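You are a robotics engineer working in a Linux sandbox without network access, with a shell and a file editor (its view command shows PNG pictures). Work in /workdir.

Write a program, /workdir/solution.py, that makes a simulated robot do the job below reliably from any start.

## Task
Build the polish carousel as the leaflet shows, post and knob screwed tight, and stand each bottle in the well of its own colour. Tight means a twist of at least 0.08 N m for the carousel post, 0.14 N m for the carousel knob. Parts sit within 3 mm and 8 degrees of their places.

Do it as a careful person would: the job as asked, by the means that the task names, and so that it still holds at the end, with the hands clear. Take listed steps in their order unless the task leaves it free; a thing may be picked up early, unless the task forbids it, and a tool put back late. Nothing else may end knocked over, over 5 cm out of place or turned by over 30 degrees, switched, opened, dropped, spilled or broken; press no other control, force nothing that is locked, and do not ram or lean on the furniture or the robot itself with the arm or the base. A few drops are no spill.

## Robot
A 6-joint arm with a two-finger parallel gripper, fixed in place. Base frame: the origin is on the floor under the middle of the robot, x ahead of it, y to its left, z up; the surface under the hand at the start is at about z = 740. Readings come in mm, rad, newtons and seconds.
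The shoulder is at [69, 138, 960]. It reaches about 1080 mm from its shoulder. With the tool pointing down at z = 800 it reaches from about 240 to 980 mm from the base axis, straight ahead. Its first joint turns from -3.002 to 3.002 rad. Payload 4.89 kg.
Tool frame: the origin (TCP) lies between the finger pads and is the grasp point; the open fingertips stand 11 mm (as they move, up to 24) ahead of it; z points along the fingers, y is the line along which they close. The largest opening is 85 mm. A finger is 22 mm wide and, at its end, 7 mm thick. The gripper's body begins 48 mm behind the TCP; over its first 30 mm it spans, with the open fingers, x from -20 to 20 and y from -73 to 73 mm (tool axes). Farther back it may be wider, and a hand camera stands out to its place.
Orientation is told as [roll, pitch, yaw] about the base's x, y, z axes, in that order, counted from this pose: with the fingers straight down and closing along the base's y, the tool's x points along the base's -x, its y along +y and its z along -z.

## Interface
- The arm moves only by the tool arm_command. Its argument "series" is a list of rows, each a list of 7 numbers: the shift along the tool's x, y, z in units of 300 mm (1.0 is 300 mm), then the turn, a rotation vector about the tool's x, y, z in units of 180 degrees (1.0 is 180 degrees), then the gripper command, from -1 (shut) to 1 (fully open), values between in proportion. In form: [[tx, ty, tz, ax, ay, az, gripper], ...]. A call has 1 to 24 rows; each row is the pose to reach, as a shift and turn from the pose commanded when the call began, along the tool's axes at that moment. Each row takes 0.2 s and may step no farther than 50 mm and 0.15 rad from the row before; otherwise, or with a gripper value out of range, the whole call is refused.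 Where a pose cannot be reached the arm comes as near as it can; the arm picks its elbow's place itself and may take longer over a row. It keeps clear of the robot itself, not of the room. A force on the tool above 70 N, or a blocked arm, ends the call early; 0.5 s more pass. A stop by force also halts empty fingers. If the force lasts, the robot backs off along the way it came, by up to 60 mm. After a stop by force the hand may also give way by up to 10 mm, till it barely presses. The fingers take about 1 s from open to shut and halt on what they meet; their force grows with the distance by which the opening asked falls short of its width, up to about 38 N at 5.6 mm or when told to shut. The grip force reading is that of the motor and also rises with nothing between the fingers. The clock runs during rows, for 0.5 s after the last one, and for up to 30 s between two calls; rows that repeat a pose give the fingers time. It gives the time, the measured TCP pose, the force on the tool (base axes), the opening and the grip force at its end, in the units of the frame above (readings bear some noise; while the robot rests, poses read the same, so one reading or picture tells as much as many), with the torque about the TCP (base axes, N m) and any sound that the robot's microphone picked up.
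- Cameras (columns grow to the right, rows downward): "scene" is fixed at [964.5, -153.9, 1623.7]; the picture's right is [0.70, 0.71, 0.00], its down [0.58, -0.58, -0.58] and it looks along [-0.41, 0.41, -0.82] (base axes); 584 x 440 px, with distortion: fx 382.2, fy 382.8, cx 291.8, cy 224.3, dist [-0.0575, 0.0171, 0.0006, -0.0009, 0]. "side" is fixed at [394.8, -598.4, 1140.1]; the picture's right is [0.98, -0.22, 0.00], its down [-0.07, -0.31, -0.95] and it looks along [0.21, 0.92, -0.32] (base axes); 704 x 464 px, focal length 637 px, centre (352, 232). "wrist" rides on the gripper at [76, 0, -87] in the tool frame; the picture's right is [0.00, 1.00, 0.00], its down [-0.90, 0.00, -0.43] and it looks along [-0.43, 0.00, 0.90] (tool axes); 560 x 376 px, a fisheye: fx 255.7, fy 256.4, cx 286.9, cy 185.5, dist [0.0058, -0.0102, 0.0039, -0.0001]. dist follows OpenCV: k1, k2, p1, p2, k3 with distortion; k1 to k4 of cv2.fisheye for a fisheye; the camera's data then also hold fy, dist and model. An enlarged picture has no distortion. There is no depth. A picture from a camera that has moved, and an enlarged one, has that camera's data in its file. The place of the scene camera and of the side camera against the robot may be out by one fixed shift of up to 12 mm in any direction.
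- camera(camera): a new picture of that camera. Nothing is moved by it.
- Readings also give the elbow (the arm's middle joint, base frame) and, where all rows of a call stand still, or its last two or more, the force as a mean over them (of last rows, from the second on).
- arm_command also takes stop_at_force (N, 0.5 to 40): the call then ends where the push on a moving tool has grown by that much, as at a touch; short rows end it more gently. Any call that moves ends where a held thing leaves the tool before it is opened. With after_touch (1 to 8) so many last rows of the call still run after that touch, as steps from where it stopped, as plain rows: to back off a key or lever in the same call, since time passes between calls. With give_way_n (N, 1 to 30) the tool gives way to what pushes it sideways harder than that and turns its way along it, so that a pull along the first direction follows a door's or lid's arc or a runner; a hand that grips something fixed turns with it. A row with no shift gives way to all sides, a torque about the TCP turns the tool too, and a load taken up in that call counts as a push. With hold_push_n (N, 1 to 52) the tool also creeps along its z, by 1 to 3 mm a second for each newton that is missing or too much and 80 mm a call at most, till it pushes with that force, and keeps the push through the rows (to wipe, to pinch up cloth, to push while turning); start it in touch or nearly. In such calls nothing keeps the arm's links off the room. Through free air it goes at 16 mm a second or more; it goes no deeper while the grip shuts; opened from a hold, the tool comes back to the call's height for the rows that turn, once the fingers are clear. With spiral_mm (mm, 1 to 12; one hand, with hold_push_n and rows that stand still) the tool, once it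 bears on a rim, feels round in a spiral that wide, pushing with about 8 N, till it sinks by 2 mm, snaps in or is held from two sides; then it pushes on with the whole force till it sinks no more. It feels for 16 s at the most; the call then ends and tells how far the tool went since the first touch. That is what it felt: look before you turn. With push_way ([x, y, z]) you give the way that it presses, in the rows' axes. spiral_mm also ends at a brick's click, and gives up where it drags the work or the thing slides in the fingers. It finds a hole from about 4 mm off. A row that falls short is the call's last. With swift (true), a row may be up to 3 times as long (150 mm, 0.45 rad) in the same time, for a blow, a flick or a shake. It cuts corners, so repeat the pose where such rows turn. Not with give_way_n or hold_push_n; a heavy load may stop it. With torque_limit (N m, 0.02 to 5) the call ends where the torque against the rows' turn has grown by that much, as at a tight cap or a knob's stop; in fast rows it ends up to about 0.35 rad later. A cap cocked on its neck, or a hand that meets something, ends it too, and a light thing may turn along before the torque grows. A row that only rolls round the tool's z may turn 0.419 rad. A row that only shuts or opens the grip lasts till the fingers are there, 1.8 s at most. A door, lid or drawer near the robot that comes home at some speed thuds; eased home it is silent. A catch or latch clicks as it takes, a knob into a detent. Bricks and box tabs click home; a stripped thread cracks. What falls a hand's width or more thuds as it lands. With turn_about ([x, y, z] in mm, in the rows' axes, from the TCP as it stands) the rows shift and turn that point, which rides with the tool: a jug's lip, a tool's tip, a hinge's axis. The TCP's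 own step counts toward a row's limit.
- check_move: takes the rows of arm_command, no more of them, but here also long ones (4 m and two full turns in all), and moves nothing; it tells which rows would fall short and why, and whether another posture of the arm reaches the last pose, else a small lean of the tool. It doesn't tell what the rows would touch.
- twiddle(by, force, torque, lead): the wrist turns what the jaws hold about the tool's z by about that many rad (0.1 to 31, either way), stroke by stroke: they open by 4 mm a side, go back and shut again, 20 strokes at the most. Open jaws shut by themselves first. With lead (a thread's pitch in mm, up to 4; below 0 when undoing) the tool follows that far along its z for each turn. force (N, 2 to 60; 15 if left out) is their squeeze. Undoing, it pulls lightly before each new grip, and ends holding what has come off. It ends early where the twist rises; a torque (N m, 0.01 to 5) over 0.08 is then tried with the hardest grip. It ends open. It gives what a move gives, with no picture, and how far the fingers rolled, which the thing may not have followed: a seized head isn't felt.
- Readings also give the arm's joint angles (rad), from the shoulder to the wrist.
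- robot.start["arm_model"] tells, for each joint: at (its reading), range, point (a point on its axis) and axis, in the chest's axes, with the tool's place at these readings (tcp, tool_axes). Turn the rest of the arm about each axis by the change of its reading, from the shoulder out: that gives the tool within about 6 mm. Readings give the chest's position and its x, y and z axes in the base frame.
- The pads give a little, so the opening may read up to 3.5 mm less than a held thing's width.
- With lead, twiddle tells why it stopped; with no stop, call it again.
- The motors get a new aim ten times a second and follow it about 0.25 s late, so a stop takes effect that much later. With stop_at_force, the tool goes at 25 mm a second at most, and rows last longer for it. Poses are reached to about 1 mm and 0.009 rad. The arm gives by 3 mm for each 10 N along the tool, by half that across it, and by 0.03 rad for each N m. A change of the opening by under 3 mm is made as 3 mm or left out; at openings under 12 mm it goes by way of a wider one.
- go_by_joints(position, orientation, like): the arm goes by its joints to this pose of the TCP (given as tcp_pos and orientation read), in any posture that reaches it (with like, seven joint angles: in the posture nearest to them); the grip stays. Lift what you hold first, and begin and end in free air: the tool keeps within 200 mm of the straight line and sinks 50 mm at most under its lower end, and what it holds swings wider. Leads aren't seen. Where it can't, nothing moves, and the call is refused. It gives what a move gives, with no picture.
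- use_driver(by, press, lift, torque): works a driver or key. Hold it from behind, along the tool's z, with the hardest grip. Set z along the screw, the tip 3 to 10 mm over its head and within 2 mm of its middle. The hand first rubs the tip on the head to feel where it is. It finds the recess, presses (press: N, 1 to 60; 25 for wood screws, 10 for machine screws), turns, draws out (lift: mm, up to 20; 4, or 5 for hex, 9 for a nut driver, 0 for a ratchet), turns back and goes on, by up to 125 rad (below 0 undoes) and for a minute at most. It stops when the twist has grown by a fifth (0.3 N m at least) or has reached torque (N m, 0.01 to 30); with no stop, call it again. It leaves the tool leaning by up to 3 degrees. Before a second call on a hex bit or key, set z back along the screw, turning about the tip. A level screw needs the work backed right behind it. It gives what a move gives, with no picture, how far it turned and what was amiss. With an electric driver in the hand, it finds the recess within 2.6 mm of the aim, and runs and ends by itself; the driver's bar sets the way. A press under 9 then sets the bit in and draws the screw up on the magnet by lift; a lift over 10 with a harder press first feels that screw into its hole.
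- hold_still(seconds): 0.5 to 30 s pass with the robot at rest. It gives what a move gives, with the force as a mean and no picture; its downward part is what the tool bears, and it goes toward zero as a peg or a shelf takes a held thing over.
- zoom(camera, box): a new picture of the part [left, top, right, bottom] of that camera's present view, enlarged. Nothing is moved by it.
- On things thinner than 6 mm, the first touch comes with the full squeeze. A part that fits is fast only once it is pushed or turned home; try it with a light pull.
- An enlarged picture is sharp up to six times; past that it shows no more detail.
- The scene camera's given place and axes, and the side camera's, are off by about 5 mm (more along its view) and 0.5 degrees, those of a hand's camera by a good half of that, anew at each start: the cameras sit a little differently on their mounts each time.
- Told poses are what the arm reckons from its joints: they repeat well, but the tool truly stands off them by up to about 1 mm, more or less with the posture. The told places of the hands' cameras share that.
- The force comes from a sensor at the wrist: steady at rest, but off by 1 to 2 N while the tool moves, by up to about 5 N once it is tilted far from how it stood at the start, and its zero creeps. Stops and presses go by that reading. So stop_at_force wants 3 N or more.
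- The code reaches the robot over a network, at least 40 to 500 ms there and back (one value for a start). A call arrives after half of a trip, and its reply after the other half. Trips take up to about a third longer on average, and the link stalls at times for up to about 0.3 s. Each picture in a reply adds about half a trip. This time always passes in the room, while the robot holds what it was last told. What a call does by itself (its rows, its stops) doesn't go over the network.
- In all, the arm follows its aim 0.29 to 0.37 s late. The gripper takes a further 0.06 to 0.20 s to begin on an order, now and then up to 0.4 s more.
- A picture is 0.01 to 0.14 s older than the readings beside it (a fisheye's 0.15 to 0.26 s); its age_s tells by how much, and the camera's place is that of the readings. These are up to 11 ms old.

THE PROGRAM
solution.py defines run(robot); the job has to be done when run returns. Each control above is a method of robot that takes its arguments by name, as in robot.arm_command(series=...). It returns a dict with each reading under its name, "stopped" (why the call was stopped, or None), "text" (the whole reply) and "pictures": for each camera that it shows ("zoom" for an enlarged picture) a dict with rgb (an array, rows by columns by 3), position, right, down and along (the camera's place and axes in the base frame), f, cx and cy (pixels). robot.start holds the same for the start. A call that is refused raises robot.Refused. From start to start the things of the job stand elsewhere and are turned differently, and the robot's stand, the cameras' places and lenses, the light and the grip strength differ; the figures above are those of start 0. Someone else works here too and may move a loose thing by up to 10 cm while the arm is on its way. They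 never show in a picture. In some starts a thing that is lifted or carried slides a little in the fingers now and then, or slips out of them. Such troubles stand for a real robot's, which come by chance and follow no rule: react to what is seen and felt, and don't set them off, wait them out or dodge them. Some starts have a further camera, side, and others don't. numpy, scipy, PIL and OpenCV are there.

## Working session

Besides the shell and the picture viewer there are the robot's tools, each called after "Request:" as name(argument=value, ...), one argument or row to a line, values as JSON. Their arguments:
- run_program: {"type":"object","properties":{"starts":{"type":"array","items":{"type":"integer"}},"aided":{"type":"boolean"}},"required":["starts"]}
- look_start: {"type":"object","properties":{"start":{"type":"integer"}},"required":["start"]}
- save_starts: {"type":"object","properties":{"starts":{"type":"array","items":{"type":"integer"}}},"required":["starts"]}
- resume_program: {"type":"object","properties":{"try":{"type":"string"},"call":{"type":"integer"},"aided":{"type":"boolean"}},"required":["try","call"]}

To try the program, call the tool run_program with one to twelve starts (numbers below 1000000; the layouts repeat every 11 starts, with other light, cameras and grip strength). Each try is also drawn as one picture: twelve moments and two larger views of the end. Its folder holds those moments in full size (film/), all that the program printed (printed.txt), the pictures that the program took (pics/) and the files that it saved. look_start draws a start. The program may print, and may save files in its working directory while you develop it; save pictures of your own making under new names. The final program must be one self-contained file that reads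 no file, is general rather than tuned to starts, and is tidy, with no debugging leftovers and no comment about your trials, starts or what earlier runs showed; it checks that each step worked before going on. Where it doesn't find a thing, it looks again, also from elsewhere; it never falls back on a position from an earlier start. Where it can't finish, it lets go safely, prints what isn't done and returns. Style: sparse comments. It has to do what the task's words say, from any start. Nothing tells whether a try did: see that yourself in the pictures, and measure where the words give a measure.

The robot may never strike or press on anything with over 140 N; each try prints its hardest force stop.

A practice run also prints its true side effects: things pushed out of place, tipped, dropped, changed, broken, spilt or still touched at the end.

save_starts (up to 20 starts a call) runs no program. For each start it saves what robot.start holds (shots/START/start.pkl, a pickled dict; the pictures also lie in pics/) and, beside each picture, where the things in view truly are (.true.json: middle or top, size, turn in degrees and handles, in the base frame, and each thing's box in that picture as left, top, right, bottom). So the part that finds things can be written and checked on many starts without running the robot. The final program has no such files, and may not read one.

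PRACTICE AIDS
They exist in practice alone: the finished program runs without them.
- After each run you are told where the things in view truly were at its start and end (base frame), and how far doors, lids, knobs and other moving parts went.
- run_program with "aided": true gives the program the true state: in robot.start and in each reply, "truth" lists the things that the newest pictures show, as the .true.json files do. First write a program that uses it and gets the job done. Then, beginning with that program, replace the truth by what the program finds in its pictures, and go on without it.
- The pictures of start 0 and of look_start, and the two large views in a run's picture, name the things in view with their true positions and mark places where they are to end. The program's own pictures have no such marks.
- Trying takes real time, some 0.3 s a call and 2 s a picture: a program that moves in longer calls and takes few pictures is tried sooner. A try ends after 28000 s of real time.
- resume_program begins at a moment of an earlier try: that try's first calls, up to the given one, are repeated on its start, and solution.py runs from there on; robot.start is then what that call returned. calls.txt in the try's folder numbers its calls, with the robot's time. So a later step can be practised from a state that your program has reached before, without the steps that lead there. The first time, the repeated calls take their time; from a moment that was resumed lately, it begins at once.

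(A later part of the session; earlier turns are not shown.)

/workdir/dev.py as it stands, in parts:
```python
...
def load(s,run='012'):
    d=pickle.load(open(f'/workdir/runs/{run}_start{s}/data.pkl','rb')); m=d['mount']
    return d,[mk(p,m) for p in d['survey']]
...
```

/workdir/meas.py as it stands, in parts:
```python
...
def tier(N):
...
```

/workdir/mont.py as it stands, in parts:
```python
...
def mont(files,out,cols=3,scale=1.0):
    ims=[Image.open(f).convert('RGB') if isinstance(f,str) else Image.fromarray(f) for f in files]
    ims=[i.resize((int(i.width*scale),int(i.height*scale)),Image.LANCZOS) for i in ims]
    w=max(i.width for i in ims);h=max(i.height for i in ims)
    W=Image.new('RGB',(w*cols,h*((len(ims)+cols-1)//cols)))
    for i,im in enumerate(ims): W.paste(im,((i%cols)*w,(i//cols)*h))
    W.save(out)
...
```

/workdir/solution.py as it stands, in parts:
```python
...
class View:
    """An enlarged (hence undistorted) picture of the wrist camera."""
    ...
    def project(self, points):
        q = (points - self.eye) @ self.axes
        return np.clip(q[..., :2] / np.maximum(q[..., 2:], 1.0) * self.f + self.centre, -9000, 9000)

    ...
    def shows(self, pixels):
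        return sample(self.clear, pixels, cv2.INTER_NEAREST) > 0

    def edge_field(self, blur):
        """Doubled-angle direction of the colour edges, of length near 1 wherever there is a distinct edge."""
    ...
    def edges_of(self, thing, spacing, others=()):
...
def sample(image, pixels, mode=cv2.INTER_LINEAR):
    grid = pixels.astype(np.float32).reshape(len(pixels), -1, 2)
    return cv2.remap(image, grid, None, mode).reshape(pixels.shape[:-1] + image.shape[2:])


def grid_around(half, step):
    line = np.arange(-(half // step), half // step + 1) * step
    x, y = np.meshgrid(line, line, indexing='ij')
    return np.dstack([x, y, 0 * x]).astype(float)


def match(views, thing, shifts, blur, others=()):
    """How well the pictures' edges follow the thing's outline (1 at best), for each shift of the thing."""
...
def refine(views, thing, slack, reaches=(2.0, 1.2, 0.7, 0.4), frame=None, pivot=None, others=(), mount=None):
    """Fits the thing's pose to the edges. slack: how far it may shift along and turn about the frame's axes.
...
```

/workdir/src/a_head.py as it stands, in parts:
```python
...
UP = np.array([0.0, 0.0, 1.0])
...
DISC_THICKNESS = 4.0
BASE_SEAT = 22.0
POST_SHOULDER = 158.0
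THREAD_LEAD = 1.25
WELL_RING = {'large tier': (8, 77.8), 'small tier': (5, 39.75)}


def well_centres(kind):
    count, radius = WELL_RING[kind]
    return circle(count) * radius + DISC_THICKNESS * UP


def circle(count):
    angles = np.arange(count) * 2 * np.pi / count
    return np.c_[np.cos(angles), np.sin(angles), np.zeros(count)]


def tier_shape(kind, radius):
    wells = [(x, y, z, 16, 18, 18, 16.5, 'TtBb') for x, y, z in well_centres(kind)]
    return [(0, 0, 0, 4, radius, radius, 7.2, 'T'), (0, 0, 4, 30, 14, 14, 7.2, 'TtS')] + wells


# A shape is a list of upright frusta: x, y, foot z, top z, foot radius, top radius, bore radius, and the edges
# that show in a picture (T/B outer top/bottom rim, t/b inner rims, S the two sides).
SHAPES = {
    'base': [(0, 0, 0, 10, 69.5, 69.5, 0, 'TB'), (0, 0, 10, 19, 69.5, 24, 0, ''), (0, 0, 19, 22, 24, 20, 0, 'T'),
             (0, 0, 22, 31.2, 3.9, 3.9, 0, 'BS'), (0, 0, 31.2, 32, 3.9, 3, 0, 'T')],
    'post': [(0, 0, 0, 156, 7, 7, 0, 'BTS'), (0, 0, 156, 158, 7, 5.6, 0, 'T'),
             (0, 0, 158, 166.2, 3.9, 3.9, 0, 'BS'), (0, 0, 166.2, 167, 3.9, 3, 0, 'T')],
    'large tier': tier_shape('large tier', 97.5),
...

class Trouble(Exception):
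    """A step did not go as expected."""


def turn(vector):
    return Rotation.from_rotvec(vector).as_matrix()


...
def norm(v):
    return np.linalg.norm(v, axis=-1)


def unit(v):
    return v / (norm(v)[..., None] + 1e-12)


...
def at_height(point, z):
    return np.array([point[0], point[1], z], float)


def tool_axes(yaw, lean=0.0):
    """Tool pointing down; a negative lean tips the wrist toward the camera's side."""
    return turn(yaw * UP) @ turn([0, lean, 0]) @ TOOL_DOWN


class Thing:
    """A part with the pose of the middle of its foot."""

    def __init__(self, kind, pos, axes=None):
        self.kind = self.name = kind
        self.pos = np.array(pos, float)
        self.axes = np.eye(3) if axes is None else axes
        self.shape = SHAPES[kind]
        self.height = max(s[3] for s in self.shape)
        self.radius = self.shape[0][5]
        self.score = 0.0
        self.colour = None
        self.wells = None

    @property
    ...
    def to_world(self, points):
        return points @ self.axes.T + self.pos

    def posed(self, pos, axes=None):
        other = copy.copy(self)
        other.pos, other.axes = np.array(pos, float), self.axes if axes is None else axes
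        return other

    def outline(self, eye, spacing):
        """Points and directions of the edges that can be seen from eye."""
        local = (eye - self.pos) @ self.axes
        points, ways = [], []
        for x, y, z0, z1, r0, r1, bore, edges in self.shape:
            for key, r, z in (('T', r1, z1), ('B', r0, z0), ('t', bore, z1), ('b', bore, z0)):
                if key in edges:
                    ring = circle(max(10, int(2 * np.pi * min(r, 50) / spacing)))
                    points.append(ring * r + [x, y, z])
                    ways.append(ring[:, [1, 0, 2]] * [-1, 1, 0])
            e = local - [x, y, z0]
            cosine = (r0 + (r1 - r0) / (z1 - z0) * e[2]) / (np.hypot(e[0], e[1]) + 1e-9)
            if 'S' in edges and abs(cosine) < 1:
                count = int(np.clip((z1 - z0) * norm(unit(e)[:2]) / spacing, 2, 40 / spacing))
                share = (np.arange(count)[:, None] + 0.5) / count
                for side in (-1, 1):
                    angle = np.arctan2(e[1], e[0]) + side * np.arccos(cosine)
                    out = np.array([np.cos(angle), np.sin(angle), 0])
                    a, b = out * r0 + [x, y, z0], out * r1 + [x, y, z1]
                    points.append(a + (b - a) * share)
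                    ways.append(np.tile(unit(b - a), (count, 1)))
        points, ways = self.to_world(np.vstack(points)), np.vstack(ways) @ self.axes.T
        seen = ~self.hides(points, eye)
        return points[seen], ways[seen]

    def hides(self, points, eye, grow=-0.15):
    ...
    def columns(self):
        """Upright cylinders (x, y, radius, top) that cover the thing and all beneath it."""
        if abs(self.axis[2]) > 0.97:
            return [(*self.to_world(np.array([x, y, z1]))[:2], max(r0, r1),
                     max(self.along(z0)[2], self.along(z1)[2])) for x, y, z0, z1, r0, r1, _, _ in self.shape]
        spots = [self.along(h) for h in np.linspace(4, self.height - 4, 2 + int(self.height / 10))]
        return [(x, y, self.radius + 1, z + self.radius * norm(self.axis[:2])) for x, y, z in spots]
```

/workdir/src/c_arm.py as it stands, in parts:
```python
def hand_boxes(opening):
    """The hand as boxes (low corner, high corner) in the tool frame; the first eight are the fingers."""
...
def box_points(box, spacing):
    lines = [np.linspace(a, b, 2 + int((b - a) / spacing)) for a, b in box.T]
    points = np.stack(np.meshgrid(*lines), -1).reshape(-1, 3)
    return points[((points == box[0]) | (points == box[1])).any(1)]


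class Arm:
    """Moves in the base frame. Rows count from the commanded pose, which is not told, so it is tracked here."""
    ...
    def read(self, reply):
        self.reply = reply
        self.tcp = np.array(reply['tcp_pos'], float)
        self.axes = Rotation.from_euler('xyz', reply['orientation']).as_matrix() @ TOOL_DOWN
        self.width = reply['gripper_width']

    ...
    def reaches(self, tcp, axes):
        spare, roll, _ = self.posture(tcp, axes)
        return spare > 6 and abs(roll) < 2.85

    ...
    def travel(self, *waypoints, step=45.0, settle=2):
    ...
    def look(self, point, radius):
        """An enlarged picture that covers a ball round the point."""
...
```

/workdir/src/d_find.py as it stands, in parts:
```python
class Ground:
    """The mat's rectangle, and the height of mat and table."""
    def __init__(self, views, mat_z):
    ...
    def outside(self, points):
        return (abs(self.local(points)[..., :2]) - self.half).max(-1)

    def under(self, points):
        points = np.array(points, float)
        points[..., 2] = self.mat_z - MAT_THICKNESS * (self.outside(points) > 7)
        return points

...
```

```bash
cd /workdir && cat src/c_arm.py src/d_find.py src/x_collect.py dev.py t4.py mont.py
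```

```text
def hand_boxes(opening):
    """The hand as boxes (low corner, high corner) in the tool frame; the first eight are the fingers."""
    half = opening / 2
    tip = 24 - 13 * (opening / 85) ** 2.5
    finger = [((-11, half, tip - 10), (11, half + 8, tip)), ((-11, half, tip - 38), (11, half + 14, tip - 10)),
              ((-15, half, tip - 58), (15, half + 28, tip - 38)),
              ((-20, half, tip - 78), (20, min(half + 42, 73), tip - 58))]
    mirrored = [((a[0], -b[1], a[2]), (b[0], -a[1], b[2])) for a, b in finger]
    body = [((-20, -40, -70), (20, 40, -48)), ((-20, -72, -100), (20, 72, -58)), ((-38, -38, -190), (38, 38, -90)),
            ((-56, -20, -125), (-34, 20, -80)), ((62, -14, -118), (92, 14, -82)), ((38, -6, -128), (98, 6, -102))]
    return np.array(finger + mirrored + body, float)


def box_points(box, spacing):
    lines = [np.linspace(a, b, 2 + int((b - a) / spacing)) for a, b in box.T]
    points = np.stack(np.meshgrid(*lines), -1).reshape(-1, 3)
    return points[((points == box[0]) | (points == box[1])).any(1)]


class Arm:
    """Moves in the base frame. Rows count from the commanded pose, which is not told, so it is tracked here."""

    def __init__(self, robot):
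        self.robot = robot
        self.read(robot.start)
        self.aim, self.aim_axes, self.samples = self.tcp, self.axes, 3
        self.opening = min(self.width, 85.0)
        self.mount = np.zeros(6)
        self.lens = robot.start['pictures']['wrist']
        self.eye = self.axes.T @ (self.lens['position'] - self.tcp)
        self.eye_axes = self.axes.T @ np.array([self.lens[key] for key in ('right', 'down', 'along')]).T
        model = robot.start['arm_model']
        joints = np.array(model['point']) + robot.start['chest position']
        side = np.array(model['axis'][1])
        flat = joints - np.outer((joints - joints[0]) @ side, side)
        forward, wrist_axis = np.array(model['tool_axes'][2]), np.array(model['axis'][5])
        to_tcp = np.array(model['tcp']) + robot.start['chest position'] - joints[5]
        self.shoulder = joints[0]
        self.offsets = (joints - joints[0]) @ side
        self.upper, self.fore = norm(flat[3] - flat[1]), norm(flat[4] - flat[3])
        self.wrist, self.hand = -to_tcp @ wrist_axis, to_tcp @ forward

    def read(self, reply):
        self.reply = reply
        self.tcp = np.array(reply['tcp_pos'], float)
        self.axes = Rotation.from_euler('xyz', reply['orientation']).as_matrix() @ TOOL_DOWN
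        self.width = reply['gripper_width']

    def posture(self, tcp, axes):
        """Spare reach, last joint's angle and spheres (x, y, z, r) round the links, for a pose of the tool."""
        hand = tcp - self.hand * axes[:, 2]
        out = hand - self.shoulder
        swing = np.arctan2(out[1], out[0]) - np.arcsin(min(1.0, self.offsets[5] / norm(out[:2])))
        side = np.array([-np.sin(swing), np.cos(swing), 0])
        back = unit(np.cross(side, axes[:, 2]))
        wrist = hand + self.wrist * back
        span = wrist - self.offsets[5] * side - self.shoulder
        length = norm(span)
        ahead = (length ** 2 + self.upper ** 2 - self.fore ** 2) / (2 * length)
        rise = np.sqrt(max(self.upper ** 2 - ahead ** 2, 0))
        elbow = self.shoulder + (ahead * span + rise * np.cross(span, side)) / length
        spheres = np.r_[np.c_[np.linspace(hand, wrist, 3), [62] * 3],
                        np.c_[np.linspace(wrist, self.shoulder + span, 3), [62] * 3],
                        np.c_[np.linspace(self.shoulder + span, elbow, 9), [50] * 9]]
        spare = min(self.upper + self.fore - length, length - 130, norm(out[:2]) - self.offsets[5] - 60)
        return spare, np.arctan2(np.cross(back, axes[:, 0]) @ axes[:, 2], back @ axes[:, 0]), spheres

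    def reaches(self, tcp, axes):
        spare, roll, _ = self.posture(tcp, axes)
        return spare > 6 and abs(roll) < 2.85

    def heading(self, tcp, axes):
        """The tool's yaw, counted so that the last joint never passes its end between two headings."""
        out = tcp - self.shoulder
        middle = np.arctan2(out[1], out[0]) - self.posture(tcp, axes)[1]
        return middle + wrap(np.arctan2(-axes[0, 1], axes[1, 1]) - middle)

    def line(self, start, end, step=45.0):
        (p0, a0), (p1, a1) = start, end
        spin = self.heading(p1, a1) - self.heading(p0, a0)
        rest = turn_of(a0.T @ turn(-spin * UP) @ a1)
        count = int(max(norm(p1 - p0) / step, (abs(spin) + norm(rest)) / 0.14)) + 1
        return [(p0 + t * (p1 - p0), turn(t * spin * UP) @ a0 @ turn(t * rest))
                for t in np.arange(1, count + 1) / count]

    def follow(self, poses, touch=None):
        """Goes through the poses; True if it stopped at a touch."""
        options = {'stop_at_force': touch} if touch else {}
        for first in range(0, len(poses), 24):
            part = poses[first:first + 24]
            rows = [np.r_[self.aim_axes.T @ (p - self.aim) / 300, turn_of(self.aim_axes.T @ a) / np.pi,
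                          self.opening / 42.5 - 1].tolist() for p, a in part]
            self.read(self.robot.arm_command(series=rows, **options))
            origin, (self.aim, self.aim_axes) = self.aim, part[-1]
            stopped = self.reply['stopped']
            if touch and stopped and 'as much as was asked' in stopped:
                way = unit(self.aim - origin)
                self.aim = origin + way * (way @ (self.tcp - origin))
                return True
            if stopped or norm(self.tcp - self.aim) > 8 or norm(turn_of(self.axes @ self.aim_axes.T)) > 0.04:
                self.rest()
                raise Trouble(stopped or 'the arm fell short of its pose')
        return False

    def rest(self):
        self.read(self.robot.hold_still(seconds=0.5))
        self.aim, self.aim_axes, self.samples = self.tcp, self.axes, 1

    def travel(self, *waypoints, step=45.0, settle=2):
        poses = [(self.aim, self.aim_axes)]
        for waypoint in waypoints:
            poses += self.line(poses[-1], waypoint, step)
        turned = norm(turn_of(poses[0][1].T @ poses[-1][1])) > 0.02
        self.follow(poses[1:] + poses[-1:] * settle)
        if settle:
            self.aim = (self.aim + self.tcp) / 2
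        if settle and turned:
            self.samples = min(self.samples + 1, 8)
            self.aim_axes = turn(turn_of(self.axes @ self.aim_axes.T) / self.samples) @ self.aim_axes

    def shift(self, by, step=20.0, touch=None, settle=0):
        poses = self.line((self.aim, self.aim_axes), (self.aim + by, self.aim_axes), step)
        return self.follow(poses + poses[-1:] * settle, touch)

    def grip(self, opening):
        self.opening = opening
        self.follow([(self.aim, self.aim_axes)] * 2)

    def look(self, point, radius):
        """An enlarged picture that covers a ball round the point."""
        q = (self.axes.T @ (point - self.tcp) - self.eye) @ self.eye_axes
        spread = np.arcsin(min(radius / norm(q), 0.66))
        limits = np.tan(np.clip(np.arctan2(q[:2], q[2]) + [[-spread], [spread]], -1.05, 1.05))
        middle, half = limits.mean(0), np.ptp(limits, axis=0).max() / 2
        ends = middle + [[-half, 0], [half, 0]]
        ends = unit(ends) * np.arctan(norm(ends))[:, None] * self.lens['f'] + [self.lens['cx'], self.lens['cy']]
        rows, columns = self.lens['rgb'].shape[:2]
        left, right = np.clip(ends[:, 0], [0, 20], [columns - 20, columns])
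        row = np.clip(ends[:, 1].mean(), 10, rows - 10)
        reply = self.robot.zoom(camera='wrist', box=[int(left), int(row - 10), int(right), int(row + 10)])
        boxes = hand_boxes(self.width)[:10] + [[-1.0], [1.0]]
        return View(reply['pictures']['zoom'], self.mount,
                    [box_points(box, 999) @ self.axes.T + self.tcp for box in boxes])


class Ground:
    """The mat's rectangle, and the height of mat and table."""

    def __init__(self, views, mat_z):
        self.mat_z = mat_z
        grid = grid_around(900, 3) + at_height(np.mean([v.eye for v in views], 0), mat_z)
        votes = np.zeros(grid.shape[:2])
        for view in views:
            pixels = view.project(grid)
            shown, tone = view.shows(pixels), np.log(sample(view.rgb, pixels) + 5.0)
            if shown.any():
                blue = tone[..., 2] - tone[..., 0]
                bright = shown & (tone[..., 0] >= np.percentile(tone[..., 0][shown], 85))
                blue -= np.clip(np.median(blue[bright]), -0.2, 0.1)
                votes += shown * np.where((blue > 0.28) & (tone[..., 1] > tone[..., 0]), 1, -1)
        mask = cv2.morphologyEx((votes > 0).astype(np.uint8), cv2.MORPH_OPEN, np.ones((3, 3)))
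        count, labels, stats, _ = cv2.connectedComponentsWithStats(cv2.dilate(mask, np.ones((9, 9))))
        if count < 2 or stats[1:, 4].max() < 1500:
            raise Trouble('the mat is not in view')
        cells = grid[(labels == 1 + stats[1:, 4].argmax()) & (mask > 0)]
        frames = [turn(angle * UP) for angle in np.radians(np.arange(-45, 45, 0.25))]
        bounds = [np.percentile(cells @ frame, [0.5, 99.5], axis=0) for frame in frames]
        best = np.argmin([np.ptp(b, axis=0)[:2].prod() for b in bounds])
        self.axes, self.centre = frames[best], frames[best] @ bounds[best].mean(0)
        self.half = np.ptp(bounds[best], axis=0)[:2] / 2 + 3

    def local(self, points):
        return (points - self.centre) @ self.axes

    def outside(self, points):
        return (abs(self.local(points)[..., :2]) - self.half).max(-1)

    def under(self, points):
        points = np.array(points, float)
        points[..., 2] = self.mat_z - MAT_THICKNESS * (self.outside(points) > 7)
        return points

    def gauge_light(self, view):
        points = self.under(grid_around(400, 8).reshape(-1, 3) + view.eye)
        outside, pixels = self.outside(points), view.project(points)
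        on_table = (outside < 180) & (self.local(points)[:, 0] > -self.half[0] - 30)
        use = view.shows(pixels) & (abs(outside) > 8) & on_table
        if use.sum() > 10:
            own = np.where(outside[use, None] < 0, MAT_COLOUR, 1.0)
            view.light = np.median(sample(view.rgb, pixels[use]) / own, axis=0)


MAT_COLOUR = np.array([0.4, 0.52, 0.66])


def colour_of(views, thing, others=()):
    """The colour of the thing's side (a bottle's cap), with the table as white."""
    _, _, z0, z1, r0, r1, _, _ = thing.shape[-1 if thing.kind in ('bottle', 'knob') else 0]
    colours = []
    for view in views:
        toward = (view.eye - thing.pos) @ thing.axes
        angle, share = np.meshgrid(np.arctan2(toward[1], toward[0]) + np.linspace(-0.9, 0.9, 5),
                                   np.linspace(0.15, 0.85, 6))
        r = r0 + (r1 - r0) * share
        points = thing.to_world(np.dstack([r * np.cos(angle), r * np.sin(angle), z0 + (z1 - z0) * share]))
        points = points.reshape(-1, 3)
        seen = view.shows(view.project(points))
        for other in others:
            seen &= ~other.hides(points, view.eye)
        colours.extend(sample(view.rgb, view.project(points))[seen] / view.light)
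    return np.median(colours, axis=0) if len(colours) else np.zeros(3)


def busy_cells(views, grid):
    """Cells of the ground that have edges near them in the pictures."""
    total, count = np.zeros(grid.shape[:2]), np.zeros(grid.shape[:2])
    for view in views:
        pixels = view.project(grid + 12 * UP)
        shown = view.shows(pixels)
        total += shown * cv2.blur(sample(norm(view.edge_field(1.0)), pixels) * shown, (21, 21))
        count += shown
    return total / np.maximum(count, 1)


def sweep(views, postures, grid, cells, least):
    """Copies of the postures at those cells of the ground where they match best."""
    best, which = np.zeros(grid.shape[:2]), np.zeros(grid.shape[:2], int)
    index = np.argwhere(cells)
    tiles = (index // 28) @ [1000, 1]
    for tile in np.unique(tiles):
        at = tuple(index[tiles == tile].T)
        middle = grid[at].mean(0)
        near = sorted(views, key=lambda v: norm(v.eye - middle))[:4]
        scores = np.array([match(near, p.posed(p.pos + middle), grid[at] - middle, 1.0) for p in postures])
        best[at], which[at] = scores.max(0), scores.argmax(0)
    peaks = np.argwhere((best >= cv2.dilate(best, np.ones((11, 11)))) & (best > least))
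    found = []
    for i, j in sorted(peaks.tolist(), key=lambda at: -best[at[0], at[1]])[:30]:
        found.append(postures[which[i, j]].posed(postures[which[i, j]].pos + grid[i, j]))
        found[-1].score = best[i, j]
    return found


def run(robot):
    import pickle
    arm = Arm(robot); out = {}
    def view_from(point, dist, radius, yaw=0.0, lean=0.0, off=0.0):
        axes = tool_axes(yaw, lean)
        tcp = point - dist * axes @ [-np.sin(off), 0, np.cos(off)] - axes @ arm.eye
        while not arm.reaches(tcp, axes):
            tcp = tcp + 10 * unit(at_height(arm.shoulder + 550 * unit(at_height(tcp - arm.shoulder, 0)) - tcp, 0))
        arm.travel((tcp, axes))
        return arm.look(point, radius)
    def pack(v): return dict(rgb=v.rgb, position=v.told_eye, right=v.told_axes[:,0], down=v.told_axes[:,1], along=v.told_axes[:,2], f=v.f, cx=v.centre[0], cy=v.centre[1], clear=v.clear)
    def mat(v):
        G = grid_around(800, 4) + at_height(v.eye, 746); px = v.project(G); c = np.log(sample(v.rgb, px).astype(float) + 5); ok = v.shows(px)
        bright = ok & (c.sum(2) > np.percentile(c.sum(2)[ok], 70)); c -= np.median(c[bright], 0)
        m = (ok & (c[..., 2] - c[..., 0] > .25) & (c[..., 1] > c[..., 0])).astype(np.uint8)
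        m = cv2.morphologyEx(m, cv2.MORPH_OPEN, np.ones((9, 9)))
        n, lab, st, _ = cv2.connectedComponentsWithStats(m); k = 1 + st[1:, 4].argmax()
        r = cv2.minAreaRect(G[lab == k][:, :2].astype(np.float32)); return r
    v = arm.look(arm.tcp + arm.axes @ (arm.eye + 300 * arm.eye_axes[:, 2]), 300); r0 = mat(v); out['first'] = pack(v)
    v = view_from(at_height(r0[0], 746), 560, 900); r = mat(v); out['over'] = pack(v)
    M = at_height(r[0], 746)
    t = search([v], Thing('large tier', M), 380, 5, [Thing('large tier', M, turn(a * UP)) for a in np.arange(0, .78, .08)])
    t = refine([v], t, [5, 5, 0, 0, 0, .1], (6, 4, 2))
    V = [view_from(t.middle, d, 105, y, l, .25) for y, l, d in ((-1.4, 0, 360), (0, -.45, 400), (1.6, .35, 380))]
    t2 = refine(V, t, [5, 5, 3, 0, 0, .1], (6, 5, 4, 3, 2, 1.2, .7, .5, .5), mount=arm.mount)
    print(np.round(r0[0]), np.round(r[0]), np.round(r[1]), round(r[2], 1), t.pos.round(1), round(t.score, 2), t2.pos.round(1), round(t2.score, 2), (arm.mount * [1, 1, 1, 1000, 1000, 1000]).round(1))
    out['cal'] = [pack(v) for v in V]; out['mount'] = arm.mount; out['mat'] = r; out['tier'] = t2.pos; out['survey'] = []
    for i, y in enumerate(np.linspace(-400, 400, 9)):
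        out['survey'].append(pack(view_from(M + [-120 if i % 2 else 60, y, 0], 370, 230)))
    pickle.dump(out, open('data.pkl', 'wb'))
import pickle,json,numpy as np,cv2,time,glob
from mont import mont
np.set_printoptions(suppress=True,linewidth=200)
exec(''.join(open(f).read() for f in sorted(glob.glob('/workdir/src/[a-w]_*.py'))))
def mk(p,mount):
    v=View(p,mount,[]); v.clear=p['clear']; return v
def load(s,run='012'):
    d=pickle.load(open(f'/workdir/runs/{run}_start{s}/data.pkl','rb')); m=d['mount']
    return d,[mk(p,m) for p in d['survey']]
def truth(s):
    T={}
    for f in glob.glob(f'/workdir/shots/{s%11}/pics/*.true.json'):
        for t in json.load(open(f))['things']: T[t['name'].replace(' lacquer','')]=t
    return T
def draw(v,things,sp=2):
    im=v.rgb.copy()
    for t in things:
        _,px,_,ok=v.edges_of(t,sp)
        for u in px[ok]: cv2.circle(im,(int(u[0]*16),int(u[1]*16)),10,(255,0,255),-1,cv2.LINE_AA,4)
    return im
from dev import *
import sys
COL={}
for s in range(11,22):
    d,V=load(s); T=truth(s); t0=time.time()
    g=Ground(V,d['tier'][2])
    for v in V: g.gauge_light(v)
    grid=g.under(grid_around(540,1.5)[150:-150]+g.centre); b=busy_cells(V,grid); cells=(b>.1)&(g.outside(grid)<150)
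    v=V[6]; P=g.under(grid_around(300,8).reshape(-1,3)+v.eye); o=g.outside(P); px=v.project(P); ok=v.shows(px)
    print(s,(g.centre-d['tier']).round(),g.half.round(),round(cells.mean(),2),(np.median(sample(v.rgb,px[ok&(o<-8)]),0)/np.median(sample(v.rgb,px[ok&(o>8)&(o<30)]),0)).round(2))
    for kind,n in (('bottle',13),('pink sleeve',1),('black sleeve',1),('knob',1),('post',1),('base',1)):
        C=sweep(V,[Thing(kind,[0,0,0])],grid,cells,.2)[:n+4]
        C=[refine(sorted(V,key=lambda v:norm(v.eye-c.pos))[:4],c,[2,2,0,0,0,0],(1.5,1)) for c in C]; C.sort(key=lambda c:-c.score)
        out=[]
        for c in C:
            k=min(T,key=lambda k:norm(np.array(T[k]['centre'][:2])-c.pos[:2])); e=norm(np.array(T[k]['centre'][:2])-c.pos[:2])
            out.append(f"{k[:6] if e<2.5 else '?'}:{c.score:.2f}")
            if kind=='bottle' and e<2.5 and ' ' not in k: COL.setdefault(k,[]).append(colour_of(V,c))
        if kind!='bottle' and C: COL.setdefault(kind,[]).append(colour_of(V,C[0]))
        print('  ',kind,' '.join(out[9:] if n>1 else out[:2]),end='')
    print(' t',round(time.time()-t0))
for k,c in COL.items(): print(k,len(c),np.median(c,0).round(2),np.min(c,0).round(2),np.max(c,0).round(2))
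import sys
from PIL import Image
def mont(files,out,cols=3,scale=1.0):
    ims=[Image.open(f).convert('RGB') if isinstance(f,str) else Image.fromarray(f) for f in files]
    ims=[i.resize((int(i.width*scale),int(i.height*scale)),Image.LANCZOS) for i in ims]
    w=max(i.width for i in ims);h=max(i.height for i in ims)
    W=Image.new('RGB',(w*cols,h*((len(ims)+cols-1)//cols)))
    for i,im in enumerate(ims): W.paste(im,((i%cols)*w,(i//cols)*h))
    W.save(out)
if __name__=='__main__':
    mont(sys.argv[4:],sys.argv[1],int(sys.argv[2]),float(sys.argv[3]))
```

View /workdir/start0/pics/000_scene.png

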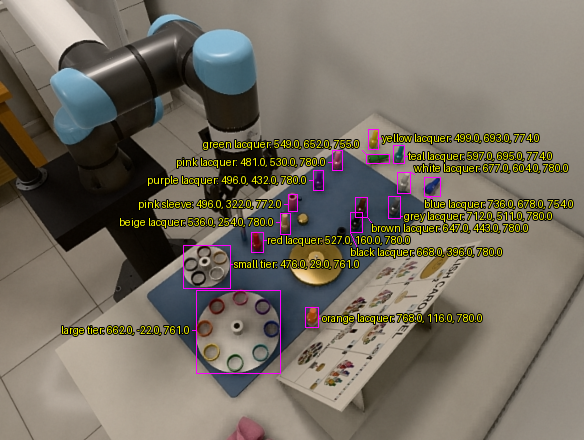

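```bash
cd /workdir && python -c "
from dev import *
ims=[]
for s in range(11,22):
    d,V=load(s); ims.append(d['over']['rgb'][100:460])
mont(ims,'pics/overs.png',3,1.0)
"; ls shots/0/pics; cat shots/0/pics/*scene*.true.json | head -c 1500
```

```text
000_scene.json
000_scene.png
000_scene.true.json
000_side.json
000_side.png
000_side.true.json
000_wrist.json
000_wrist.png
000_wrist.true.json
{"time_s": 0.0, "things": [{"name": "red lacquer", "centre": [527.0, 160.0, 780.0], "size": [29.0, 29.0, 69.0], "yaw": -127.0, "tilt": 0, "foot_top_z": [746.0, 815.0], "box": [251, 232, 263, 252]}, {"name": "orange lacquer", "centre": [768.0, 116.0, 780.0], "size": [29.0, 29.0, 69.0], "yaw": -93.0, "tilt": 0, "foot_top_z": [746.0, 815.0], "box": [305, 307, 318, 327]}, {"name": "yellow lacquer", "centre": [499.0, 693.0, 774.0], "size": [29.0, 29.0, 69.0], "yaw": -91.0, "tilt": 0, "foot_top_z": [740.0, 809.0], "box": [368, 129, 378, 149]}, {"name": "green lacquer", "centre": [549.0, 652.0, 755.0], "size": [29.0, 29.0, 69.0], "yaw": 150.0, "tilt": 90, "foot_top_z": [739.0, 770.0], "box": [366, 154, 389, 163]}, {"name": "teal lacquer", "centre": [597.0, 695.0, 774.0], "size": [29.0, 29.0, 69.0], "yaw": 25.0, "tilt": 0, "foot_top_z": [740.0, 809.0], "box": [393, 145, 404, 163]}, {"name": "blue lacquer", "centre": [736.0, 678.0, 754.0], "size": [29.0, 29.0, 69.0], "yaw": 1.0, "tilt": 90, "foot_top_z": [734.0, 774.0], "box": [424, 177, 440, 196]}, {"name": "purple lacquer", "centre": [496.0, 432.0, 780.0], "size": [29.0, 29.0, 69.0], "yaw": 66.0, "tilt": 0, "foot_top_z": [746.0, 815.0], "box": [313, 170, 323, 190]}, {"name": "pink lacquer", "centre": [481.0, 530.0, 780.0], "size": [29.0, 29.0, 69.0], "yaw": 136.0, "tilt": 0, "foot_top_z": [746.0, 815.0], "box": [332, 150, 342, 170]}, {"name":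 "large tier", "centre": [662.0, -22.0, 761.0], "size": [195.0, 195.0, 30.0], "yaw": -90.0, 
```

View /workdir/pics/overs.png

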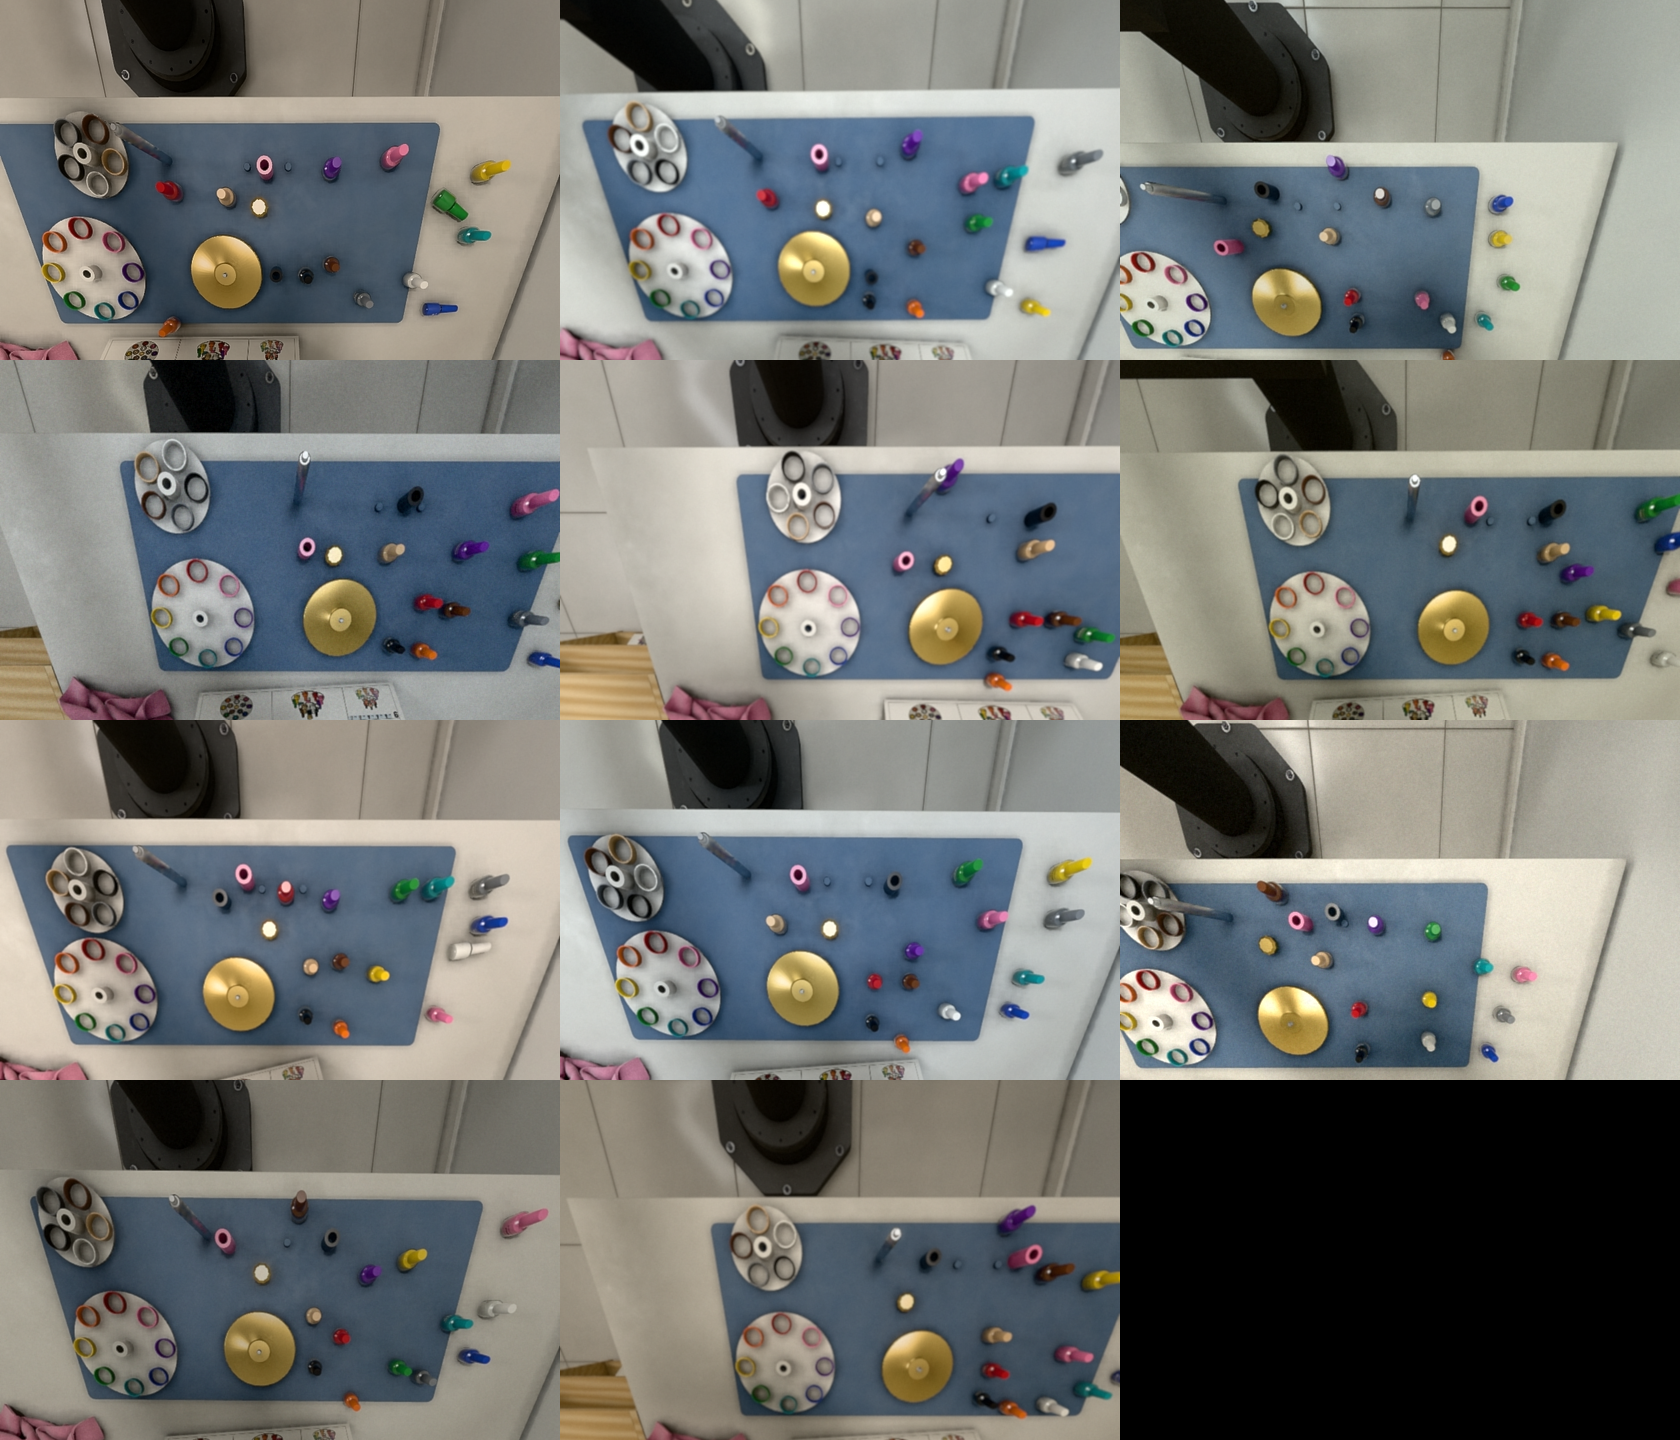

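```bash
cd /workdir && python - <<'EOF'
import re
s=open('src/a_head.py').read()
s=s.replace('''BASE_SEAT = 22.0
POST_SHOULDER = 158.0
THREAD_LEAD = 1.25
WELL_RING = {'large tier': (8, 77.8), 'small tier': (5, 39.75)}
''','''THREAD_LEAD = 1.25
WELL_RING = {'large tier': 77.8, 'small tier': 39.75}
BOTTLES = {'large tier': ['red', 'orange', 'yellow', 'green', 'teal', 'blue', 'purple', 'pink'],
           'small tier': ['white', 'beige', 'brown', 'grey', 'black']}
TIER_OF = {colour: tier for tier, colours in BOTTLES.items() for colour in colours}

# The leaflet's steps, and the height of each part's foot in the finished carousel.
STEPS = [['post'], ['large tier'], BOTTLES['large tier'], ['pink sleeve'], ['small tier'], ['black sleeve'],
         ['knob'], BOTTLES['small tier']]
NAMES = ['base'] + [name for step in STEPS for name in step]
SEATS = {'base': 0, 'post': 22, 'large tier': 22, 'pink sleeve': 52, 'small tier': 104, 'black sleeve': 134,
         'knob': 180}
TIGHTENING_TORQUE = {'post': 0.13, 'knob': 0.19}

# Colours as they look beside the white table.
MAT_COLOUR = (0.42, 0.54, 0.67)
COLOURS = {'red': (0.6, 0.02, 0.1), 'orange': (0.86, 0.41, 0.04), 'yellow': (0.94, 0.83, 0.08),
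           'green': (0.04, 0.53, 0.22), 'teal': (0.07, 0.62, 0.69), 'blue': (0.08, 0.29, 0.77),
           'purple': (0.33, 0.06, 0.6), 'pink': (0.92, 0.44, 0.69), 'white': (0.93, 0.93, 0.96),
           'beige': (0.68, 0.55, 0.41), 'brown': (0.3, 0.14, 0.06), 'grey': (0.43, 0.46, 0.51),
           'black': (0.02, 0.04, 0.08), 'pink sleeve': (0.58, 0.24, 0.47), 'black sleeve': (0.02, 0.09, 0.17),
           'knob': (0.76, 0.63, 0.28)}
''')
s=s.replace('''    count, radius = WELL_RING[kind]
    return circle(count) * radius + DISC_THICKNESS * UP''','''    return circle(len(BOTTLES[kind])) * WELL_RING[kind] + DISC_THICKNESS * UP''')
s=s.replace('''    def __init__(self, kind, pos, axes=None):
        self.kind = self.name = kind
''','''    def __init__(self, name, pos=(0, 0, 0), axes=None):
        self.name, self.kind = name, 'bottle' if name in TIER_OF else name
''').replace("self.shape = SHAPES[kind]","self.shape = SHAPES[self.kind]")
s=s.replace('''        self.colour = None
        self.wells = None
''','')
s=s.replace('''    def outline(self, eye''','''    def spun(self, angle):
        return self.posed(self.pos, self.axes @ turn(angle * UP))

    def turned(self, vector, pivot):
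        return self.posed(pivot + turn(vector) @ (self.pos - pivot), turn(vector) @ self.axes)

    def laid(self, spot, heading):
        axes = turn(heading * UP) @ turn([0, np.pi / 2, 0])
        return self.posed(spot + self.radius * UP - self.height / 2 * axes[:, 2], axes)

    def outline(self, eye''')
open('src/a_head.py','w').write(s)

s=open('src/c_arm.py').read()
i=s.index('    def look(')
s=s[:i]+'''    def look(self, point, radius):
        """An enlarged picture of a ball round the point, as far as the camera sees it."""
        q = (self.axes.T @ (point - self.tcp) - self.eye) @ self.eye_axes
        size, centre = np.array(self.lens['rgb'].shape[1::-1]), np.array([self.lens['cx'], self.lens['cy']])
        low, high = -centre / self.lens['f'], (size - centre) / self.lens['f']
        spread = np.arcsin(min(radius / norm(q), 0.7))
        middle = np.clip(np.arctan2(q[:2], q[2]), low + 0.1, high - 0.1)
        corners = np.tan(np.clip(middle + [[-spread], [spread]], low, high))
        corners = unit(corners) * np.arctan(norm(corners))[:, None] * self.lens['f'] + centre
        reply = self.robot.zoom(camera='wrist', box=corners.astype(int).ravel().tolist())
        boxes = hand_boxes(self.width)[:10] + [[-1.0], [1.0]]
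        return View(reply['pictures']['zoom'], self.mount,
                    [box_points(box, 999) @ self.axes.T + self.tcp for box in boxes])

    def vantage(self, point, distance, yaw=0.0, lean=0.0):
        """A reachable pose from which the camera sees the point clear of the fingers."""
        axes = tool_axes(yaw, lean)
        tcp = point - axes @ (self.eye + distance * unit(np.array([-0.22, 0, 1])))
        easy = at_height(self.shoulder + 550 * unit(at_height(tcp - self.shoulder, 0)), tcp[2])
        return next((p for p in np.linspace(tcp, easy, 40) if self.reaches(p, axes)), easy), axes
'''
open('src/c_arm.py','w').write(s)

s=open('src/d_find.py').read()
i=s.index('MAT_COLOUR = np')
s=s[:i]+'''def colours_at(view, points, others=()):
    seen = view.shows(view.project(points))
    for other in others:
        seen &= ~other.hides(points, view.eye)
    return list(sample(view.rgb, view.project(points))[seen] / view.light)


def colour_of(views, thing, others=(), part=None):
    """The colour of a side of the thing (a bottle's cap, unless a part is named), with the table as white."""
    x, y, z0, z1, r0, r1, _, _ = thing.shape[-1 if part is None else part]
    colours = []
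    for view in views:
        toward = unit((view.eye - thing.pos) @ thing.axes - [x, y, z1])
        angle, share = np.meshgrid(np.arctan2(toward[1], toward[0]) + np.linspace(-0.9, 0.9, 5),
                                   np.linspace(0.25, 0.85, 1 + int(20 * norm(toward[:2]) ** 2)))
        r = r0 + (r1 - r0) * share
        points = np.dstack([x + r * np.cos(angle), y + r * np.sin(angle), z0 + (z1 - z0) * share])
        colours += colours_at(view, thing.to_world(points.reshape(-1, 3)), others)
    return np.median(colours, axis=0) if colours else np.array(MAT_COLOUR)


def colour_gap(colour, name):
    """How unlike the named thing a colour is; brightness counts less than hue."""
    if name not in COLOURS:
        return 0.0
    gap = np.log((colour + 0.15) / (np.array(COLOURS[name]) + 0.15))
    return norm(gap - 0.6 * gap.mean())


def name_wells(views, tier):
    """The number of the well that has each of the tier's colours."""
    names = BOTTLES[tier.kind]
    colours = [colour_of(views, tier, part=2 + i) for i in range(len(names))]
    _, wells = linear_sum_assignment([[colour_gap(colour, name) ** 2 for colour in colours] for name in names])
    return dict(zip(names, wells))


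def edginess(views, grid, reach, explained=()):
    """For each cell of the ground, the share of edges near it in the pictures (1 where none shows it)."""
    total, count = np.full(grid.shape[:2], 1e-3), np.full(grid.shape[:2], 1e-3)
    window = (1 + 2 * int(reach / norm((grid[1, 0] - grid[0, 0])[:2])),) * 2
    for view in views:
        edges = norm(view.edge_field(1.4)) ** 2
        for thing in explained:
            points = view.edges_of(thing, 4)[1]
            if len(points):
                hull = cv2.convexHull(points.astype(np.int32))
                cv2.polylines(cv2.fillConvexPoly(edges, hull, 0), [hull], True, 0, 9)
        pixels = view.project(grid)
        shown = view.shows(pixels)
        total += shown * cv2.blur(sample(edges, pixels) * shown, window)
        count += shown
    return total / count


def postures(kind, lying):
    """The ways in which a kind of thing can stand, or lie, at the origin."""
    thing = Thing(kind)
    if lying:
        return [thing.laid(thing.pos, heading) for heading in np.arange(0, 2 * np.pi, 11 / thing.height)]
    if kind in BOTTLES:
        return [thing.spun(angle) for angle in np.arange(0, 2 * np.pi / len(BOTTLES[kind]), 5 / WELL_RING[kind])]
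    return [thing]


def slack_of(thing):
    """How far a fit may shift and turn a thing that rests on the ground, in its own axes."""
    if thing.upright:
        return [3, 3, 0.5, 0, 0, 0.1 * (thing.kind in BOTTLES)]
    return [0.7, 3, 3, 0.15, 0.03, 0]


def sweep(views, shapes, grid, cells, others):
    """Copies of the shapes, fitted at those cells of the ground where they match best."""
    step = norm((grid[1, 0] - grid[0, 0])[:2])
    best, which = np.zeros(grid.shape[:2]), np.zeros(grid.shape[:2], int)
    index = np.argwhere(cells)
    tiles = (index * step // 60) @ [1000, 1]
    for tile in np.unique(tiles):
        at = tuple(index[tiles == tile].T)
        middle = grid[at].mean(0)
        scores = np.array([match(views, s.posed(s.pos + middle), grid[at] - middle, 0.6 * step) for s in shapes])
        best[at], which[at] = scores.max(0), scores.argmax(0)
    peaks = np.argwhere((best >= cv2.dilate(best, np.ones((7, 7)))) & (best > 0.25))
    found = []
    for at in sorted(map(tuple, peaks), key=lambda at: -best[at])[:30 if shapes[0].kind == 'bottle' else 8]:
        thing = shapes[which[at]].posed(shapes[which[at]].pos + grid[at])
        found.append(refine(views, thing, slack_of(thing), (step, 0.6 * step, 1), thing.axes, others=others))
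    return found


def side_gaps(a, b):
    """The level gaps between two sets of upright cylinders (x, y, radius, height)."""
    a, b = np.asarray(a), np.asarray(b)
    return np.hypot(a[:, None, 0] - b[:, 0], a[:, None, 1] - b[:, 1]) - a[:, None, 2] - b[:, 2]


def choose(views, candidates, names, fixed):
    """Gives each name to the candidate that suits it best in shape and colour; no two may overlap."""
    claims = []
    for thing in candidates:
        colour = colour_of(views, thing, fixed)
        for name in names:
            merit = thing.score - LEAST_SCORE[thing.kind] - 0.6 * colour_gap(colour, name) ** 2
            if Thing(name).kind == thing.kind and merit > 0:
                claims.append((merit + thing.radius / 100, name, thing))
    chosen = {}
    for _, name, thing in sorted(claims, key=lambda claim: -claim[0]):
        taken = [*fixed, *chosen.values()]
        if name not in chosen and all(side_gaps(thing.columns(), t.columns()).min() > -9 for t in taken):
            chosen[name] = copy.copy(thing)
            chosen[name].name = name
    return chosen


def recognise(views, ground, names, fixed):
    """Finds the named things on the mat and the table round it, standing or lying."""
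    grid = ground.under(grid_around(ground.half.max() + 180, 2.5) + ground.centre)
    candidates, chosen = [], {}
    for lying in (False, True):
        sure = {name: t for name, t in chosen.items() if t.score > LEAST_SCORE[t.kind] + 0.2}
        cells = (edginess(views, grid + 12 * UP, 20, [*fixed, *sure.values()]) > 0.03) & (ground.outside(grid) < 180)
        for kind in sorted({Thing(name).kind for name in names if name not in sure}):
            broad = Thing(kind).radius > 50
            if not (lying and broad):
                every = np.s_[::2, ::2] if broad else np.s_[:]
                candidates += sweep(views, postures(kind, lying), grid[every], cells[every], fixed)
        chosen = choose(views, candidates, names, fixed)
    return chosen
'''
open('src/d_find.py','w').write(s)
s=open('src/a_head.py').read()
s=s.replace('''

class Trouble''','''LEAST_SCORE = {'base': 0.5, 'post': 0.35, 'large tier': 0.5, 'small tier': 0.5, 'pink sleeve': 0.55,
               'black sleeve': 0.5, 'knob': 0.55, 'bottle': 0.38}


class Trouble''').replace("}\nLEAST","}\nLEAST")
open('src/a_head.py','w').write(s)
EOF
cat > src/x_collect.py <<'EOF'


def run(robot):
    import pickle
    arm = Arm(robot); out = {}
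    def view_from(point, dist, radius, yaw=0.0, lean=0.0):
        arm.travel(arm.vantage(point, dist, yaw, lean))
        return arm.look(point, radius)
    def pack(v): return dict(rgb=v.rgb, position=v.told_eye, right=v.told_axes[:,0], down=v.told_axes[:,1], along=v.told_axes[:,2], f=v.f, cx=v.centre[0], cy=v.centre[1], clear=v.clear)
    spot = at_height(arm.tcp, 746); V = []
    for i in range(5):
        V.append(view_from(spot, 580, 900))
        g = Ground(V, 746)
        if norm(g.centre - spot) < 40: break
        spot = g.centre
    out['over'] = [pack(v) for v in V]
    grid = grid_around(500, 5) + g.centre
    t = max(sweep(V, postures('large tier', False), grid, g.outside(grid) < 30, ()), key=lambda t: t.score)
    V = [view_from(t.middle, d, 110, y, l) for y, l, d in ((-1.4, 0, 360), (0, -.45, 400), (1.6, .35, 380))]
    t2 = refine(V, t, [5, 5, 3, 0, 0, .1], (6, 5, 4, 3, 2, 1.2, .7, .5, .5), mount=arm.mount)
    print(i, g.centre.round(), g.half.round(), t.pos.round(1), round(t.score, 2), t2.pos.round(1), round(t2.score, 2), (arm.mount * [1, 1, 1, 1000, 1000, 1000]).round(1))
    out['cal'] = [pack(v) for v in V]; out['mount'] = arm.mount; out['tier'] = t2.pos; out['survey'] = []
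    for i, y in enumerate(np.linspace(-1, 1, 12) * (g.half[1] + 80)):
        out['survey'].append(pack(view_from(g.centre + [-70 if i % 2 else 90, y, 0], 410, 220)))
    pickle.dump(out, open('data.pkl', 'wb'))
EOF
cat src/[a-d]_*.py src/x_collect.py > solution.py; python -c "import solution"; sed -n 60,75p src/a_head.py
```

```text
    'small tier': tier_shape('small tier', 59.5),
    'pink sleeve': [(0, 0, 0, 52, 12, 12, 7.2, 'TtBbS')],
    'black sleeve': [(0, 0, 0, 44, 12, 12, 7.2, 'TtBbS')],
    'knob': [(0, 0, 0, 16, 14.5, 14.5, 0, 'TBS'), (0, 0, 16, 22, 14.5, 11, 0, 'TS')],
    'bottle': [(0, 0, 0, 29, 14.3, 14.5, 0, 'BS'), (0, 0, 29, 35.5, 14.5, 10, 0, ''),
               (0, 0, 35.5, 69, 8.9, 6.6, 0, 'TBS')],
}
LEAST_SCORE = {'base': 0.5, 'post': 0.35, 'large tier': 0.5, 'small tier': 0.5, 'pink sleeve': 0.55,
               'black sleeve': 0.5, 'knob': 0.55, 'bottle': 0.38}


class Trouble(Exception):
    """A step did not go as expected."""


def turn(vector):
```

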